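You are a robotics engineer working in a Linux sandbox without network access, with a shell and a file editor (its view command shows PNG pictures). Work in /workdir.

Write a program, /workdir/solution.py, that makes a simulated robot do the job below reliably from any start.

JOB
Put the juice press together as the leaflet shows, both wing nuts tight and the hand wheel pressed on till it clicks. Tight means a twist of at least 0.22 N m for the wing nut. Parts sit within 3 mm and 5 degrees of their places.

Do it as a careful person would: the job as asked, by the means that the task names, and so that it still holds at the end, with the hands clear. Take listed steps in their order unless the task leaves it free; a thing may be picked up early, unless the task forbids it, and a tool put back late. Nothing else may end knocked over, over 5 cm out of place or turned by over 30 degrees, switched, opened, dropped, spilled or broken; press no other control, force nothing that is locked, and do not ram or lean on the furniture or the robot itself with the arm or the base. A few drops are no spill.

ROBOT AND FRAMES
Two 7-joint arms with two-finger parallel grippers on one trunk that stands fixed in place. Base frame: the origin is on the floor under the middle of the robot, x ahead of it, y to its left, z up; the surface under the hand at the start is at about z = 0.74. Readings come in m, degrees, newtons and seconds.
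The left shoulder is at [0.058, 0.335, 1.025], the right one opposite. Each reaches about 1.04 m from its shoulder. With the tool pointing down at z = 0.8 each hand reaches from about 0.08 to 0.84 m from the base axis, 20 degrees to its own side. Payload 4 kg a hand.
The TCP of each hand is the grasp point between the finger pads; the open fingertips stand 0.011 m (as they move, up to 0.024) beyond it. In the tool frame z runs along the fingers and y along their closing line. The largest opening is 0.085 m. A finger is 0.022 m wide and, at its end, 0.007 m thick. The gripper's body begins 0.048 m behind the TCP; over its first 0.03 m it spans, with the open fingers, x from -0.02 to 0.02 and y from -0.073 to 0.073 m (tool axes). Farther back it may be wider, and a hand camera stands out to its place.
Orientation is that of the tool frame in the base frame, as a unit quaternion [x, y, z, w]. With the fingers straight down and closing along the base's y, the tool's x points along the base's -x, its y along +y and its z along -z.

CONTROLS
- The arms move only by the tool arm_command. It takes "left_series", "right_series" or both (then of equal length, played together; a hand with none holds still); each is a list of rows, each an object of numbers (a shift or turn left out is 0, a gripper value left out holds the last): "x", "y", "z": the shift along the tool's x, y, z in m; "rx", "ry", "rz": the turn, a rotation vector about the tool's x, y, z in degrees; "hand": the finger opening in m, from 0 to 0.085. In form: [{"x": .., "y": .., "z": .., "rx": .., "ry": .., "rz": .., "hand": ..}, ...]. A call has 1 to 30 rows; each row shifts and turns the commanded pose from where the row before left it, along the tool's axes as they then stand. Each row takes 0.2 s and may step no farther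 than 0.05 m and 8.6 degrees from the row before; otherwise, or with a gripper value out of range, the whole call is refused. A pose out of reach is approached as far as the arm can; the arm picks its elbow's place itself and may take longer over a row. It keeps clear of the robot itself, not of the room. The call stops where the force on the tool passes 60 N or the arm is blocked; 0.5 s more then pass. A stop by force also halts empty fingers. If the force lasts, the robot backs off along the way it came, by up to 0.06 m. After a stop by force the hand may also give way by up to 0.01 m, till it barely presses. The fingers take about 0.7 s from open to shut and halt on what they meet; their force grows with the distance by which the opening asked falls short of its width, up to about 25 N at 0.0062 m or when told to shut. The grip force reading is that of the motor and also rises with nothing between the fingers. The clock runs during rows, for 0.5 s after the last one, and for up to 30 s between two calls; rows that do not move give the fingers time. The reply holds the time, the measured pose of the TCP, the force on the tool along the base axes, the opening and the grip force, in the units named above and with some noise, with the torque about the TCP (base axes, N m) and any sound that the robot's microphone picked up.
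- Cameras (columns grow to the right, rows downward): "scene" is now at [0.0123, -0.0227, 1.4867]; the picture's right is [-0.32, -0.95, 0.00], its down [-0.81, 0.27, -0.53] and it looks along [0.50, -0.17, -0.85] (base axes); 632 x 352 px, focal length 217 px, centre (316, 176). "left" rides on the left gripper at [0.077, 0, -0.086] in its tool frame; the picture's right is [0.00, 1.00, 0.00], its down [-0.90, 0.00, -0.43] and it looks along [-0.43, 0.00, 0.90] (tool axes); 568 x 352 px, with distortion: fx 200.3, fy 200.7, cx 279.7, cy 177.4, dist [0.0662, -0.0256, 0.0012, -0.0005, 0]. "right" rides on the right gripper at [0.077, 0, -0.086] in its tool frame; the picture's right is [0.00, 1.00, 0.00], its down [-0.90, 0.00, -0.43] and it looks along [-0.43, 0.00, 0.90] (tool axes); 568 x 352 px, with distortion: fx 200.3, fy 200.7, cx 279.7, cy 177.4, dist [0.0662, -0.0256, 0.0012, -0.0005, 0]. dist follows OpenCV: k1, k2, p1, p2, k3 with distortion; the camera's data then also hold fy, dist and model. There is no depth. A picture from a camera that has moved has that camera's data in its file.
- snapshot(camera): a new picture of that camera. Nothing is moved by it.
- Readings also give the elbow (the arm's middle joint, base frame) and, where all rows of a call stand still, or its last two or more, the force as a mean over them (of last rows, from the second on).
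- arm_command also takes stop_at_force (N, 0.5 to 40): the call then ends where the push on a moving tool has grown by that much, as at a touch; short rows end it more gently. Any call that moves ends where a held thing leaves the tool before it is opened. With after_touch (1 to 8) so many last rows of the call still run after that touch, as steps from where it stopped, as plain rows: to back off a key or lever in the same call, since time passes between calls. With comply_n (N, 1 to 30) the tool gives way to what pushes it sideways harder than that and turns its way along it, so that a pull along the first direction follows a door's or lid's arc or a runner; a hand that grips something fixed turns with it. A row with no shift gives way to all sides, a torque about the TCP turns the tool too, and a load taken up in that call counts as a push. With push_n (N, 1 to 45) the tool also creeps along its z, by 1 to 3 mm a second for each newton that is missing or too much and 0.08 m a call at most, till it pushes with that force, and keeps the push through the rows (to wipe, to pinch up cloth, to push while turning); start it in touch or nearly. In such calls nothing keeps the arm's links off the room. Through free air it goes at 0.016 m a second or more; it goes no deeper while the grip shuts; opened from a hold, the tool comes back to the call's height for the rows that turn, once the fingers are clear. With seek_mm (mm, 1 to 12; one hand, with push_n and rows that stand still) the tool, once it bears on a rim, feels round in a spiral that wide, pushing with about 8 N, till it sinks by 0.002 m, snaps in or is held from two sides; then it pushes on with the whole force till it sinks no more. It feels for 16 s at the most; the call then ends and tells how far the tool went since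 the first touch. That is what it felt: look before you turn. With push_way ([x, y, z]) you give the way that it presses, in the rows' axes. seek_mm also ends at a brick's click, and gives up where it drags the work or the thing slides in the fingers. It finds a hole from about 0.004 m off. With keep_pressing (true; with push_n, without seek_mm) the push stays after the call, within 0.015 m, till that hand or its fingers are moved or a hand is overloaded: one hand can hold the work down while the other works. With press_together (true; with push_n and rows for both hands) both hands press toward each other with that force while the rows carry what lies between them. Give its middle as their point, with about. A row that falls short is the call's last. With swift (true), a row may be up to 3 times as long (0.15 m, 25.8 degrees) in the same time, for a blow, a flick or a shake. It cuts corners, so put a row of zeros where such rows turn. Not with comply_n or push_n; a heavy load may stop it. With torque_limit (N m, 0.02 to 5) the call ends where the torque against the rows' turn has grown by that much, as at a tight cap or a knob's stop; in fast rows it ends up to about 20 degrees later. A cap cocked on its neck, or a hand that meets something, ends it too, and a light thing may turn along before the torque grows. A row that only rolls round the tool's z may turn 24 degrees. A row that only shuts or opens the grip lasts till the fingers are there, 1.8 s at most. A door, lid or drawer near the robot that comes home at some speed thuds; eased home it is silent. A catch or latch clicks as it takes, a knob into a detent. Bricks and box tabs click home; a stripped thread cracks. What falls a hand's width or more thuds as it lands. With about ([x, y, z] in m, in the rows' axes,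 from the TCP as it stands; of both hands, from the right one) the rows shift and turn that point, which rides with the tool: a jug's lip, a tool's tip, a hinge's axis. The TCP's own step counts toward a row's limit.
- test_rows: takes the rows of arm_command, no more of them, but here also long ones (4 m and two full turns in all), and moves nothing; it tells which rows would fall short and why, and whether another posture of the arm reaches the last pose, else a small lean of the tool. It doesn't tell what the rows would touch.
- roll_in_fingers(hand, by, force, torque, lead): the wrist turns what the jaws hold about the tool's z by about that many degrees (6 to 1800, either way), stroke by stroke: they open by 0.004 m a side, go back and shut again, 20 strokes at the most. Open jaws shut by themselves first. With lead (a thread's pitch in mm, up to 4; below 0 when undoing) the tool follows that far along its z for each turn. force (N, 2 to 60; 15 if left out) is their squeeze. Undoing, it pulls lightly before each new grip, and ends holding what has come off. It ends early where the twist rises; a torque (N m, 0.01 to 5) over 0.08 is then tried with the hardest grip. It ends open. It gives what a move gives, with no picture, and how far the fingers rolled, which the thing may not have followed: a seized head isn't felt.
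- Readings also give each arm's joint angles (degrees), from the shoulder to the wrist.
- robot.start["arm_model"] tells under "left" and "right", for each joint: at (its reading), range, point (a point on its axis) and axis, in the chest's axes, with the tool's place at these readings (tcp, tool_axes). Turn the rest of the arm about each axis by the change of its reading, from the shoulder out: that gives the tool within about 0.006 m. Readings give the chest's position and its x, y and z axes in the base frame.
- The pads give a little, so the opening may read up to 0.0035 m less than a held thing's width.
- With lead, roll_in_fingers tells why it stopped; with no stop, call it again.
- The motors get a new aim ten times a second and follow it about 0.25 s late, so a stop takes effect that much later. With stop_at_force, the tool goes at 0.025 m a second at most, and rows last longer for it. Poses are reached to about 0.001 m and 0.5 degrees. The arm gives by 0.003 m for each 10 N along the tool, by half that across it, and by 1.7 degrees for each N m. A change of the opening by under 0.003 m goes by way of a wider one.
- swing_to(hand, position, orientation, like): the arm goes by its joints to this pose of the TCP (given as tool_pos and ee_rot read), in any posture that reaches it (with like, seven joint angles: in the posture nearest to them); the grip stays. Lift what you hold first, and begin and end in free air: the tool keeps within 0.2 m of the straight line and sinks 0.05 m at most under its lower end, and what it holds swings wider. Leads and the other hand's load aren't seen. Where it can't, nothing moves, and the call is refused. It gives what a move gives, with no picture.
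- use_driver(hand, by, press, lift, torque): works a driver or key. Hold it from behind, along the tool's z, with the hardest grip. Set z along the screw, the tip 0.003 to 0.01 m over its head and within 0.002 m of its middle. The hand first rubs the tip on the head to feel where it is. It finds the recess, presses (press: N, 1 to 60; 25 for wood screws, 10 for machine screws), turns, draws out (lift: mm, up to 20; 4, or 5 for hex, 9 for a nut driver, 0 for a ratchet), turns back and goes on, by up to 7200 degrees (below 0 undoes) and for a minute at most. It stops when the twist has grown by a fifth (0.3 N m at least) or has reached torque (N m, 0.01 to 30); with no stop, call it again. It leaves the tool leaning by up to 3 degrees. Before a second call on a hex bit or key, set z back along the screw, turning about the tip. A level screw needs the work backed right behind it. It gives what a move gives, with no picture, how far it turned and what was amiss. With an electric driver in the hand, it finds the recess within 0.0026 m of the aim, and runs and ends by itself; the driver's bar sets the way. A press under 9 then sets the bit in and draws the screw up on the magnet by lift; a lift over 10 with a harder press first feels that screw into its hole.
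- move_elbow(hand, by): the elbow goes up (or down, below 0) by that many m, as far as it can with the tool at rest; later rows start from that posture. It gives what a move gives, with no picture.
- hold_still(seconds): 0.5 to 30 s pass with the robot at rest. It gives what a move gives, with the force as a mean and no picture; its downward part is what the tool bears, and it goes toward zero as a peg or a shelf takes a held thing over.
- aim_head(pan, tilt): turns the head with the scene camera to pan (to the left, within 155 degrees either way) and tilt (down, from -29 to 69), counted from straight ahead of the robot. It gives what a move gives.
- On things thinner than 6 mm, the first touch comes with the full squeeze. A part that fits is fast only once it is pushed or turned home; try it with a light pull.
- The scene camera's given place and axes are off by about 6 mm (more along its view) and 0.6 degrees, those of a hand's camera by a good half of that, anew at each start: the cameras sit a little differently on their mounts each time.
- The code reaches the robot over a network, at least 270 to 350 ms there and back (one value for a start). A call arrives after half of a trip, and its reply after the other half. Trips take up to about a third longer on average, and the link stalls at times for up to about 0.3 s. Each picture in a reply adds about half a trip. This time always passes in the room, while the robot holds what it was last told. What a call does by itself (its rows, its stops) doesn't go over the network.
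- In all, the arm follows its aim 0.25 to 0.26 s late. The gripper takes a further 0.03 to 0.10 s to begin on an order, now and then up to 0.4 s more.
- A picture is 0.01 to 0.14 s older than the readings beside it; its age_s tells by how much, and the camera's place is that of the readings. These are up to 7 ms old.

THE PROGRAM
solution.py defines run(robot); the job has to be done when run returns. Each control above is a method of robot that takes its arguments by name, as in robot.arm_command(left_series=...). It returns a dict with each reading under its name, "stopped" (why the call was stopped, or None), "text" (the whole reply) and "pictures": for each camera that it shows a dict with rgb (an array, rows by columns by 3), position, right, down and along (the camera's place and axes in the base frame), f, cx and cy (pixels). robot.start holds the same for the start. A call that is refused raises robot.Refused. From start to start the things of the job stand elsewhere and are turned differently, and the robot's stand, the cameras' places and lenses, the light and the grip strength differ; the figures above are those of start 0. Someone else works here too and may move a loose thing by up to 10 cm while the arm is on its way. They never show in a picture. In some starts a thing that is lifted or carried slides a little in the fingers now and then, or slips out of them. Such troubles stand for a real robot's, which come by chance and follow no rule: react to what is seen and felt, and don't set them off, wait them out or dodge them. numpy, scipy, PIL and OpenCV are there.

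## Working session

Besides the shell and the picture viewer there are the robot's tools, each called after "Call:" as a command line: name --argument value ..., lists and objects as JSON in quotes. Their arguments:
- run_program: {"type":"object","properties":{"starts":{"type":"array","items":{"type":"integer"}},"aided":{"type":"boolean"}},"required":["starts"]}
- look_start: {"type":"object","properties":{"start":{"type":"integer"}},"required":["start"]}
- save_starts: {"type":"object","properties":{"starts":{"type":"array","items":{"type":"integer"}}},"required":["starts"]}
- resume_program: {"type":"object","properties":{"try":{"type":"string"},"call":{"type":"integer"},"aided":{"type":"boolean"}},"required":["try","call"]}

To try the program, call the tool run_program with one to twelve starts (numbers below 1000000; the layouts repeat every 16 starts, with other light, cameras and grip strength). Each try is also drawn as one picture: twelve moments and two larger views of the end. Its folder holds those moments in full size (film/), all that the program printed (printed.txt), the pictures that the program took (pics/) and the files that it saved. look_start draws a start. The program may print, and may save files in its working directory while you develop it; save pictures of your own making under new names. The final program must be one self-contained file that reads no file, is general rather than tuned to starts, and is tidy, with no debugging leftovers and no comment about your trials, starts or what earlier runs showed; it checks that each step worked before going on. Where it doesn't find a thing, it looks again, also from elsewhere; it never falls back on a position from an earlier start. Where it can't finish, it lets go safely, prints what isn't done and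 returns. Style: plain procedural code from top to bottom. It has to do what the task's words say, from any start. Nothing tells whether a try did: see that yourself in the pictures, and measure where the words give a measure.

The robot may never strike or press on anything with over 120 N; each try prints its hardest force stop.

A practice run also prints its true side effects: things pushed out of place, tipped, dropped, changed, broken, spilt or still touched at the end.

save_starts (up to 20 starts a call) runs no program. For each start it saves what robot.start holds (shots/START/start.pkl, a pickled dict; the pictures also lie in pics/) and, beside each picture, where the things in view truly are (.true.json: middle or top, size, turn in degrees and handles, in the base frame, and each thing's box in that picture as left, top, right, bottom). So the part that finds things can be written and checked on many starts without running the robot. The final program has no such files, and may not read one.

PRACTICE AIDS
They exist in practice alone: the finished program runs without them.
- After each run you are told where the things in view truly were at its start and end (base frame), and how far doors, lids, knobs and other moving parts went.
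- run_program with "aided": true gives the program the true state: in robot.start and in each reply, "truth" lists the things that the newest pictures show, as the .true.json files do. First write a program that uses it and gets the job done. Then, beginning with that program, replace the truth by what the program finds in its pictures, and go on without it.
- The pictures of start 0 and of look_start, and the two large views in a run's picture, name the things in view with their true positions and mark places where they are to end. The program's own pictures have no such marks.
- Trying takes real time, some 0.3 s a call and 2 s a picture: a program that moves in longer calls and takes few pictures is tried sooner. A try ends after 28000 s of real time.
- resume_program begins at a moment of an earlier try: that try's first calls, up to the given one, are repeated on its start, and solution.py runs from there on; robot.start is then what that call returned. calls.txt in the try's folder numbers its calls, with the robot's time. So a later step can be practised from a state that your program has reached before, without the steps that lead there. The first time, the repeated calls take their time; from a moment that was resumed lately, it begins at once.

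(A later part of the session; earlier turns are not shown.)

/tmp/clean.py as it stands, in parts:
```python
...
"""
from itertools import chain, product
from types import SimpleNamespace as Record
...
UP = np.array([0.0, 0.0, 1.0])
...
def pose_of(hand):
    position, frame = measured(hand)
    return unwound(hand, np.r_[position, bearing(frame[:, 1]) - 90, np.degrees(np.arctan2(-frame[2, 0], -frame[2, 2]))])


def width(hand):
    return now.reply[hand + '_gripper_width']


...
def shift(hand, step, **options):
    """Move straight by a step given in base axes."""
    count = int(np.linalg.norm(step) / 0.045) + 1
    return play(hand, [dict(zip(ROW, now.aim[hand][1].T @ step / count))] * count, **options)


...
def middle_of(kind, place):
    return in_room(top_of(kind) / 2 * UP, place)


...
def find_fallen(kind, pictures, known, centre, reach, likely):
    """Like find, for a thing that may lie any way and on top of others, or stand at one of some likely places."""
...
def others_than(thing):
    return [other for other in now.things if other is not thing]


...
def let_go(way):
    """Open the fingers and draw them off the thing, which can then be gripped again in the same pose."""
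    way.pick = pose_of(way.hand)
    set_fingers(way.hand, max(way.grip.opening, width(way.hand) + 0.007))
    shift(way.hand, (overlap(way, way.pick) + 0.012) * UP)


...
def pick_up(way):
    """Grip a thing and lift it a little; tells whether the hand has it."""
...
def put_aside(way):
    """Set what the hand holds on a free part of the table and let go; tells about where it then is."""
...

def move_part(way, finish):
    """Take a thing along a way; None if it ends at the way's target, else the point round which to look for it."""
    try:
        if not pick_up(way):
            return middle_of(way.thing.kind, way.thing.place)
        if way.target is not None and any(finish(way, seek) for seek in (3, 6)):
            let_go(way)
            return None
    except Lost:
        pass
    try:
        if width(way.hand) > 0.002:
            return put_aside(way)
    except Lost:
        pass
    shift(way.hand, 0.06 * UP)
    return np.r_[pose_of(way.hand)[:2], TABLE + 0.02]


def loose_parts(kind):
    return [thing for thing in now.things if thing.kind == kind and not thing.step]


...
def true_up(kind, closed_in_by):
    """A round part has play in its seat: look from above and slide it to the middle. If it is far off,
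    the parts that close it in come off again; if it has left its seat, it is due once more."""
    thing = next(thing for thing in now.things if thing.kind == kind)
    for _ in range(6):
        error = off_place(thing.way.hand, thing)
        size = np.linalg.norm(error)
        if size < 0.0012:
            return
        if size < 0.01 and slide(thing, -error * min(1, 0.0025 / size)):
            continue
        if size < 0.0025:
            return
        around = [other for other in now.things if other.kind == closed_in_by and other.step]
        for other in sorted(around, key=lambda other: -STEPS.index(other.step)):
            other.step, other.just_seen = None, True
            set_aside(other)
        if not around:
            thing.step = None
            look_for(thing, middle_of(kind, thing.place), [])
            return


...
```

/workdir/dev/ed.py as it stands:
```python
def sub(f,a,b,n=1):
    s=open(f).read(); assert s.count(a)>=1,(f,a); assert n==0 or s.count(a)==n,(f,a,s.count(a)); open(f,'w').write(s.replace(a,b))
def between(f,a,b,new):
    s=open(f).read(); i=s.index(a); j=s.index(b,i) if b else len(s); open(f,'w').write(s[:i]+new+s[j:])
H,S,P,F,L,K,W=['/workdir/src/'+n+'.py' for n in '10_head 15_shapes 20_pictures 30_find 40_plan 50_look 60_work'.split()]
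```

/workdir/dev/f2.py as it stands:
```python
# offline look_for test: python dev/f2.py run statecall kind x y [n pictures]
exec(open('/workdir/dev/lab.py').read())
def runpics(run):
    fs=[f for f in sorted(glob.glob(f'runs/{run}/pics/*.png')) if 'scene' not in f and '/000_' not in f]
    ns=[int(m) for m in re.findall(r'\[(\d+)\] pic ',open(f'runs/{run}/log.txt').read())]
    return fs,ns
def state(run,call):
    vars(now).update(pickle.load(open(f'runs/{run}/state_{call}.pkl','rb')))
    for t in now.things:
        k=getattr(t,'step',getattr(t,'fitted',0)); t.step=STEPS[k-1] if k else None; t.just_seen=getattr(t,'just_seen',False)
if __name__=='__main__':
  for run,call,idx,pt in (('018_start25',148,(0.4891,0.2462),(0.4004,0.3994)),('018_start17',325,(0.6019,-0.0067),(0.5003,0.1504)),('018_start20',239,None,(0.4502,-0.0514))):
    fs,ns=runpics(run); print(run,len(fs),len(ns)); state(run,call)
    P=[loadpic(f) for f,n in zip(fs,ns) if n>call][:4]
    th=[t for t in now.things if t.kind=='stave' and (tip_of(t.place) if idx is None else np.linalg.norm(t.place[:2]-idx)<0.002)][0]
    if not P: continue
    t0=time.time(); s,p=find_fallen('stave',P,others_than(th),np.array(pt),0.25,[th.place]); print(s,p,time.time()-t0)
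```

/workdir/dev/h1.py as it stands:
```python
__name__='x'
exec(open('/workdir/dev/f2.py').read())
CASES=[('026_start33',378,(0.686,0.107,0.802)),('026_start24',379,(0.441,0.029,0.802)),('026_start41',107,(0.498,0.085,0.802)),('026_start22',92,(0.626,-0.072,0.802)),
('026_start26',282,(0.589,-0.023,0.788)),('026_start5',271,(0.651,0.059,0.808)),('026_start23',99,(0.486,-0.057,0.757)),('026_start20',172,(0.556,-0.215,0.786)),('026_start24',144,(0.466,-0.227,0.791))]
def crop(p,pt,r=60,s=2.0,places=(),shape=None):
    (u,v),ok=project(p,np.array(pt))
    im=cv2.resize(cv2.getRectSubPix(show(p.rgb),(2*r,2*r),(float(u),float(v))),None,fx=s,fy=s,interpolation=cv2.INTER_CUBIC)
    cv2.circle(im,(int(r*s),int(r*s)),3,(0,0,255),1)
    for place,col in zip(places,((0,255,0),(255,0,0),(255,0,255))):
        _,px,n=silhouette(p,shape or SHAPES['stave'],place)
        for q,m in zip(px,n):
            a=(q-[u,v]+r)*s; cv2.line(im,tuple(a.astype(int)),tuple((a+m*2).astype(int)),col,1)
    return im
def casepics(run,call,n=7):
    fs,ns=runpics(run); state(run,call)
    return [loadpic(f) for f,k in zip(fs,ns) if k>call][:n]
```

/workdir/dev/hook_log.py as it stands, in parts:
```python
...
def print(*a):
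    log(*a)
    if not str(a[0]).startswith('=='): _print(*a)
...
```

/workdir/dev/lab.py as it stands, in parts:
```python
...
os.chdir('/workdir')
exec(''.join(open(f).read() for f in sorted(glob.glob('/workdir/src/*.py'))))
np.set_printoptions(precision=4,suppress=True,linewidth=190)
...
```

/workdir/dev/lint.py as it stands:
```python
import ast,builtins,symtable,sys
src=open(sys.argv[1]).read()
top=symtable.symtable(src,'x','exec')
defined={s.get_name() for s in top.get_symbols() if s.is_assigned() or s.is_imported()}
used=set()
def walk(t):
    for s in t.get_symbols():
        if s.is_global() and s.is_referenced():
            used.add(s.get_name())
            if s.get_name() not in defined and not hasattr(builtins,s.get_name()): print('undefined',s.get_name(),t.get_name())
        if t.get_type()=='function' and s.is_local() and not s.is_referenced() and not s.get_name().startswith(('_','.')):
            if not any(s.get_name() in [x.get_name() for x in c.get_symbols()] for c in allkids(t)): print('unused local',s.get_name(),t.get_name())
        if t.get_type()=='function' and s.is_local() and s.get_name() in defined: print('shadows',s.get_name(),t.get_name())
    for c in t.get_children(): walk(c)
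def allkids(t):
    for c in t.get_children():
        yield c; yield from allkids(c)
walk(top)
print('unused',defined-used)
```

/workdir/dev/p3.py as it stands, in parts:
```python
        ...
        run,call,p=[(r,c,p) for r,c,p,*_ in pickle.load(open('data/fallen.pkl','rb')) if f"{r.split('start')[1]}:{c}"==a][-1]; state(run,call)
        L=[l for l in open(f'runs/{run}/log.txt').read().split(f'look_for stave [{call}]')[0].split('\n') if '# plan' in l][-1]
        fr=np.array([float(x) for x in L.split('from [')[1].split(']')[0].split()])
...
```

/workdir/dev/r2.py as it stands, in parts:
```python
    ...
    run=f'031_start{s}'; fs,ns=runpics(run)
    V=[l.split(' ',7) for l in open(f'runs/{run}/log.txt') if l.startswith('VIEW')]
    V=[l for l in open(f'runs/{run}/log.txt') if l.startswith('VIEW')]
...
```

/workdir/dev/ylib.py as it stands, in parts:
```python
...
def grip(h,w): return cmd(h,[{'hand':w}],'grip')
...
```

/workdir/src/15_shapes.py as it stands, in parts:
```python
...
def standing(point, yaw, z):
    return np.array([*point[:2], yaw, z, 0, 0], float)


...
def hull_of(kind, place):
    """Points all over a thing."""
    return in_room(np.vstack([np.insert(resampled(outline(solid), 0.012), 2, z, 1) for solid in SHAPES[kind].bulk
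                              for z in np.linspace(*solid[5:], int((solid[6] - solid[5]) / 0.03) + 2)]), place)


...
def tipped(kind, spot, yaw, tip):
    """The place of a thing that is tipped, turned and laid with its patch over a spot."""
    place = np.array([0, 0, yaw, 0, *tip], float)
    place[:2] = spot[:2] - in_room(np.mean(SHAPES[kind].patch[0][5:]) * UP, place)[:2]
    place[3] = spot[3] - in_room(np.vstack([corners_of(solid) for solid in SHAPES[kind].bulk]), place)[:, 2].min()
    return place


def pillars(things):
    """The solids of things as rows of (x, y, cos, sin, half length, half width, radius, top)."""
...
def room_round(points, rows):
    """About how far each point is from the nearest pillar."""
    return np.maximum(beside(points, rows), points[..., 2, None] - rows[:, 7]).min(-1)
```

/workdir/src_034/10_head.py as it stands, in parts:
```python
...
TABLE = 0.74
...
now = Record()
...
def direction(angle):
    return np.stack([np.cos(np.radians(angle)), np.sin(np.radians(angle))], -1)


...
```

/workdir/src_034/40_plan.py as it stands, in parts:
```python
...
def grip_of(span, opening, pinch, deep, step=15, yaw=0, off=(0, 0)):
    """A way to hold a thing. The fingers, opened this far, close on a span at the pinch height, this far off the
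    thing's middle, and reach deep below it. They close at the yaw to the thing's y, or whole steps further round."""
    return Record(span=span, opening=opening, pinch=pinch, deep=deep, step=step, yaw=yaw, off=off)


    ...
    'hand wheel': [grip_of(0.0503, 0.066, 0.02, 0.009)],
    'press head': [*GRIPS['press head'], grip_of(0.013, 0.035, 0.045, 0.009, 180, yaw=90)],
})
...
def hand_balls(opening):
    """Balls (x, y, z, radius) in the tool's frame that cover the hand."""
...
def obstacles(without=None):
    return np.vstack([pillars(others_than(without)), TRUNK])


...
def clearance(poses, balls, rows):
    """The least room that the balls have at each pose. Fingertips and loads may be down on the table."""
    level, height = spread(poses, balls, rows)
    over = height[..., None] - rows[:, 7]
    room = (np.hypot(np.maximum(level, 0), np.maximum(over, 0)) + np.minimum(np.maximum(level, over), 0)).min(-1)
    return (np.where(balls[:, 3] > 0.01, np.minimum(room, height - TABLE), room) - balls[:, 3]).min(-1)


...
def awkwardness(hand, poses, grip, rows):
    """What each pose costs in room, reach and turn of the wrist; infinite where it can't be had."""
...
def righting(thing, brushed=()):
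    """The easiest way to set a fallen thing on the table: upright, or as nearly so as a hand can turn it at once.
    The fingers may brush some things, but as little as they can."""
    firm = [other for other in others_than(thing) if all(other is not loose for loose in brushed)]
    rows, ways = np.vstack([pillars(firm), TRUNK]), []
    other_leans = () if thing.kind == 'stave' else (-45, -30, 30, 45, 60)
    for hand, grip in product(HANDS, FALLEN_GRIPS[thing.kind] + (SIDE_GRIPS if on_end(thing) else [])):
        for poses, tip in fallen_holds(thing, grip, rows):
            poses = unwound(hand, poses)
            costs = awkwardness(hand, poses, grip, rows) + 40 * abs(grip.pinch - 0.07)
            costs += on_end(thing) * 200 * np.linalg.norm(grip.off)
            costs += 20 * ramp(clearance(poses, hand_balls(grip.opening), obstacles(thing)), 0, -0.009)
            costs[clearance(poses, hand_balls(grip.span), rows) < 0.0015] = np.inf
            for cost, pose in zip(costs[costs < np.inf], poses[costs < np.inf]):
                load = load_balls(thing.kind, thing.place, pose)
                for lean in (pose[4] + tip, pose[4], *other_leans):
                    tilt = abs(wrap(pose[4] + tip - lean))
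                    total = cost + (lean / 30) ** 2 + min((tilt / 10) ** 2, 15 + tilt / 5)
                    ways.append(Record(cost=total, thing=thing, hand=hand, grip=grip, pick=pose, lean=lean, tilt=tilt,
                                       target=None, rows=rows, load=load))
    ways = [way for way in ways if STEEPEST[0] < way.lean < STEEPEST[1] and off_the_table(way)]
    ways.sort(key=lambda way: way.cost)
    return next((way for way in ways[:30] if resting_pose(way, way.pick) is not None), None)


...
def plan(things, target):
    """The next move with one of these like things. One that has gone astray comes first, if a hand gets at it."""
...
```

View /workdir/pics/a.png

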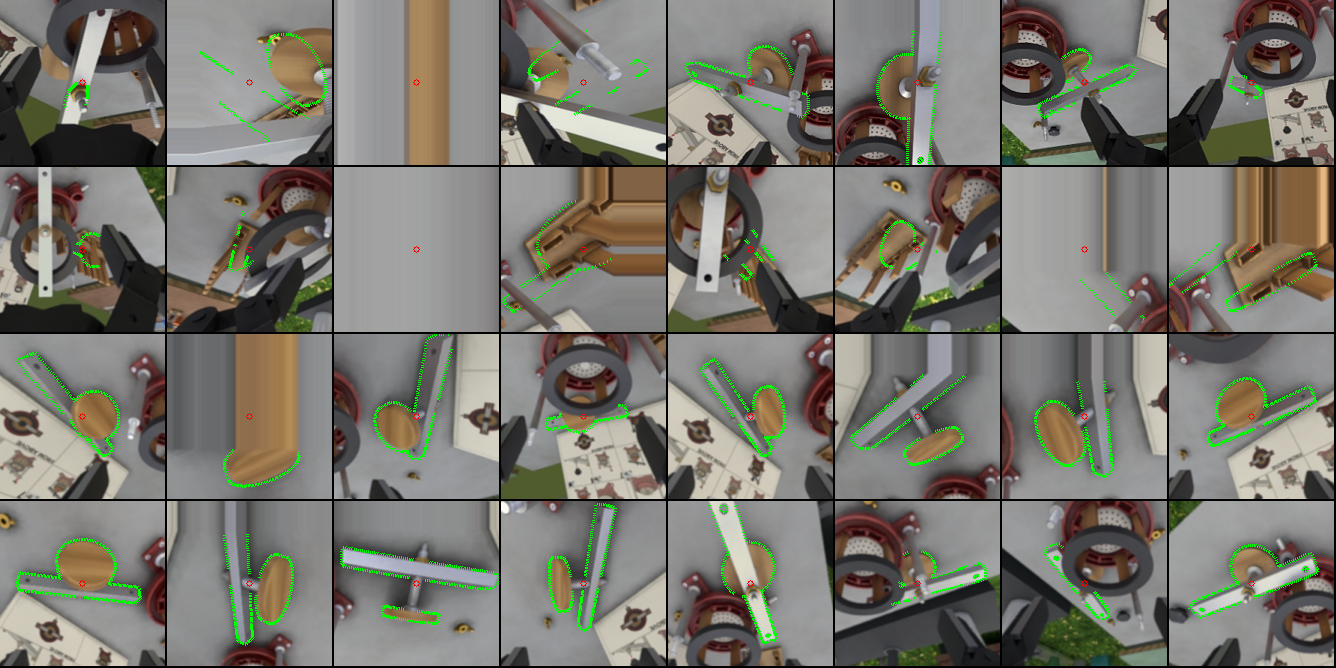

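```bash
cd /workdir; export OMP_NUM_THREADS=1; python3 - <<'E'
exec(open('dev/ed.py').read())
sub(L,"grip_of(0.013, 0.035, 0.045, 0.009, 180, yaw=90)]","grip_of(0.015, 0.037, 0.051, 0.009, 180, yaw=90)]")
sub(L,'''    other_leans = () if''','''    overhang = pillars([thing] if thing.kind == 'press head' else [])
    other_leans = () if''')
sub(L,"costs = awkwardness(hand, poses, grip, rows) + 40 * abs(grip.pinch - 0.07)","costs = awkwardness(hand, poses, grip, np.vstack([overhang, rows])) + 40 * abs(grip.pinch - 0.07)")
E
cat > dev/r11.py <<'E'
exec(open('/workdir/dev/h1.py').read())
kind='press head'; rng=np.random.default_rng(int(sys.argv[1]))
def t(run,call,place,tag=''):
    state(run,call); th=[t for t in now.things if t.kind==kind][0]; now.failed=[]
    th.place=place() if callable(place) else np.array(place)
    t0=time.time()
    try:
        w=plan([th],standing(now.base.place,90,0.84)); own=clearance(w.pick,hand_balls(w.grip.opening),pillars([th]))[0]
        print(tag,np.round(th.place,2),w.thing.kind,w.hand,'span',w.grip.span,'pick lean',w.pick[4],'put',round(getattr(w,'lean',0)),'tilt',round(getattr(w,'tilt',0)),'own',round(own*1000,1),'cost',round(w.cost,1),round(time.time()-t0))
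    except Trouble as e: print(tag,np.round(th.place,2),e)
if sys.argv[1]=='0':
    t('033_start106',253,[0.6925,-0.315,76.3516,0.7896,114.2328,-2.8372])
    t('033_start106',455,[0.6533,-0.4322,118.9599,0.7889,113.8744,3.5503])
    t('033_start111',191,[0.554,-0.2546,156.3434,0.7618,-8.2334,-27.0197])
def rnd(tip):
    def f():
        th=[t for t in now.things if t.kind==kind][0]
        while 1:
            p=tipped(kind,standing(now.base.place[:2]+rng.uniform(0.12,0.25)*direction(rng.uniform(0,360)),0,TABLE),rng.uniform(0,360),tip)
            h=hull_of(kind,p)
            if room_round(h,obstacles(th)).min()>0 and h[:,0].min()>0.25: return p
    return f
for k in range(9): t(*[('033_start106',253),('033_start111',191),('033_start108',190)][k%3],rnd([(114,0),(114,0),(0,41)][k//3]))
E
python dev/r11.py 0 > /tmp/o0 & python dev/r11.py 1; wait; cat /tmp/o0
```

```text
 [  0.53  -0.46 194.84   0.79 114.     0.  ] press head right span 0.015 pick lean -28.0 put 60 tilt 26 own 1.4 cost 16.8 0
 [  0.39  -0.26 306.95   0.79 114.     0.  ] press head left span 0.015 pick lean 0.0 put -45 tilt 69 own 1.6 cost 35.1 0
 [  0.38  -0.32 289.82   0.79 114.     0.  ] press head right span 0.015 pick lean 0.0 put 60 tilt 54 own 1.6 cost 34.3 0
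 [  0.52  -0.32 330.87   0.79 114.     0.  ] press head right span 0.015 pick lean -37.0 put 60 tilt 17 own 1.5 cost 14.6 0
 [  0.65  -0.31 237.73   0.79 114.     0.  ] press head right span 0.015 pick lean -15.0 put 60 tilt 39 own 1.6 cost 23.6 0
 [  0.35  -0.39 155.24   0.79 114.     0.  ] press head right span 0.015 pick lean -15.0 put 60 tilt 39 own 1.6 cost 24.0 0
 [  0.41  -0.38 291.7    0.77   0.    41.  ] press head right span 0.026 pick lean 15.0 put -26 tilt 0 own 5.8 cost 2.8 0
 [ 0.31 -0.21 70.67  0.77  0.   41.  ] press head right span 0.026 pick lean 15.0 put -26 tilt 0 own 5.8 cost 2.7 0
 [  0.62  -0.06 135.45   0.77   0.    41.  ] press head left span 0.026 pick lean -15.0 put 26 tilt 0 own 5.8 cost 2.7 0
 [  0.69  -0.32  76.35   0.79 114.23  -2.84] press head right span 0.015 pick lean 0.0 put -45 tilt 69 own 1.2 cost 35.1 0
 [  0.65  -0.43 118.96   0.79 113.87   3.55] press head right span 0.015 pick lean -15.0 put 60 tilt 39 own 2.0 cost 24.9 0
 [  0.55  -0.25 156.34   0.76  -8.23 -27.02] press head right span 0.026 pick lean 15.0 put -12 tilt 0 own 4.2 cost 2.8 0
 [  0.67  -0.43   0.99   0.79 114.     0.  ] press head right span 0.015 pick lean -37.0 put 60 tilt 17 own 1.5 cost 14.8 0
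 [  0.31  -0.02  48.63   0.79 114.     0.  ] press head right span 0.015 pick lean -15.0 put 60 tilt 39 own 1.6 cost 23.9 0
 [  0.66  -0.05 262.45   0.79 114.     0.  ] press head left span 0.015 pick lean -45.0 put 60 tilt 9 own 1.5 cost 13.8 0
 [  0.34  -0.18  83.65   0.79 114.     0.  ] press head left span 0.015 pick lean -15.0 put 60 tilt 39 own 1.6 cost 24.1 0
 [  0.54  -0.26  24.01   0.79 114.     0.  ] press head right span 0.015 pick lean -45.0 put 60 tilt 9 own 1.5 cost 14.2 0
 [  0.42  -0.41  60.14   0.79 114.     0.  ] press head right span 0.015 pick lean 30.0 put -45 tilt 39 own 1.4 cost 23.6 0
 [  0.36  -0.35 115.09   0.77   0.    41.  ] press head left span 0.026 pick lean -15.0 put 26 tilt 0 own 5.8 cost 2.7 0
 [  0.31  -0.28 346.47   0.77   0.    41.  ] press head right span 0.026 pick lean 0.0 put -41 tilt 0 own 5.8 cost 3.3 0
 [  0.54  -0.37 217.03   0.77   0.    41.  ] press head right span 0.026 pick lean -15.0 put 26 tilt 0 own 5.8 cost 2.8 0
```

```bash
cd /workdir; export OMP_NUM_THREADS=1; python3 - <<'E'
exec(open('dev/ed.py').read())
between(W,'def move_part(','def loose_parts(','''def move_part(way, finish):
    """Take a thing along a way; None if it ends at the way's target, else the point round which to look for it."""
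    kind = way.thing.kind
    with suppress(Lost):
        if not pick_up(way):
            print(f'The {kind} could not be taken where it was last seen.')
            return middle_of(kind, way.thing.place)
        if way.target is not None and any(finish(way, seek) for seek in (3, 6)):
            let_go(way)
            return None
    with suppress(Lost):
        if width(way.hand) > 0.002:
            print(f'The {kind} goes on the table, to be gripped anew.')
            return put_aside(way)
    print(f'The {kind} has slipped from the fingers.')
    shift(way.hand, 0.06 * UP)
    return np.r_[pose_of(way.hand)[:2], TABLE + 0.02]


''')
sub(H,"from itertools import","from contextlib import suppress\nfrom itertools import")
sub(W,"        if size < 0.0025:\n            return\n","        if size < 0.0021:\n            return\n        print(f'The {kind} is off its place and cannot be slid there as things stand.')\n")
E
cat src/*.py > /tmp/clean.py; python dev/lint.py /tmp/clean.py | grep -v 'shadows\|unused local'; awk 'length>120 {print FNR": "$0}' /tmp/clean.py
cat > dev/r12.py <<'E'
exec(open('/workdir/dev/h1.py').read())
for run,call,pt in CASES[int(sys.argv[1])::2][:3]:
    P=casepics(run,call); st=[t for t in now.things if t.kind=='stave']
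    log=open(f'runs/{run}/log.txt').read(); i=log.index(f'look_for stave [{call}]'); j=log.rfind('# plan stave',0,i)
    frm=np.array([float(x) for x in re.search(r'from \[([^]]*)\]',log[j:])[1].split()])
    th=min(st,key=lambda t:np.linalg.norm(t.place[:2]-frm[:2]))
    s,p=find_fallen('stave',P,others_than(th),np.array(pt[:2]),0.25,[th.place]); print(run,round(s,2),np.round((middle_of('stave',p)-pt)*1000))
E
python dev/r12.py 0 > /tmp/o0 2>&1 & python dev/r12.py 1; wait; cat /tmp/o0
```

```text
unused {'run'}
026_start24 0.69 [-0.  0. -2.]
026_start22 0.21 [ -5.  59. -38.]
026_start5 0.34 [ 1.  5. -4.]
026_start33 0.72 [-1. -0.  0.]
026_start41 0.63 [ 1. -1.  0.]
026_start26 0.49 [-3.  1.  2.]
```

```bash
cd /workdir; export OMP_NUM_THREADS=1; sed -i "s#glob.glob('/workdir/src/\*.py')#glob.glob(os.environ.get('SRC','/workdir/src')+'/*.py')#" dev/lab.py; SRC=/workdir/src_034 python dev/r12.py 0 > /tmp/o0 2>&1 & SRC=/workdir/src_034 python dev/r12.py 1; wait; cat /tmp/o0; cat src/*.py > solution.py; cp solution.py clean_035.py; cp -r src src_035
```

```text
026_start24 0.69 [-0.  0. -2.]
026_start22 0.21 [ -5.  59. -38.]
026_start5 0.34 [ 1.  5. -4.]
026_start33 0.72 [-1. -0.  0.]
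026_start41 0.63 [ 1. -1.  0.]
026_start26 0.49 [-3.  1.  2.]
```

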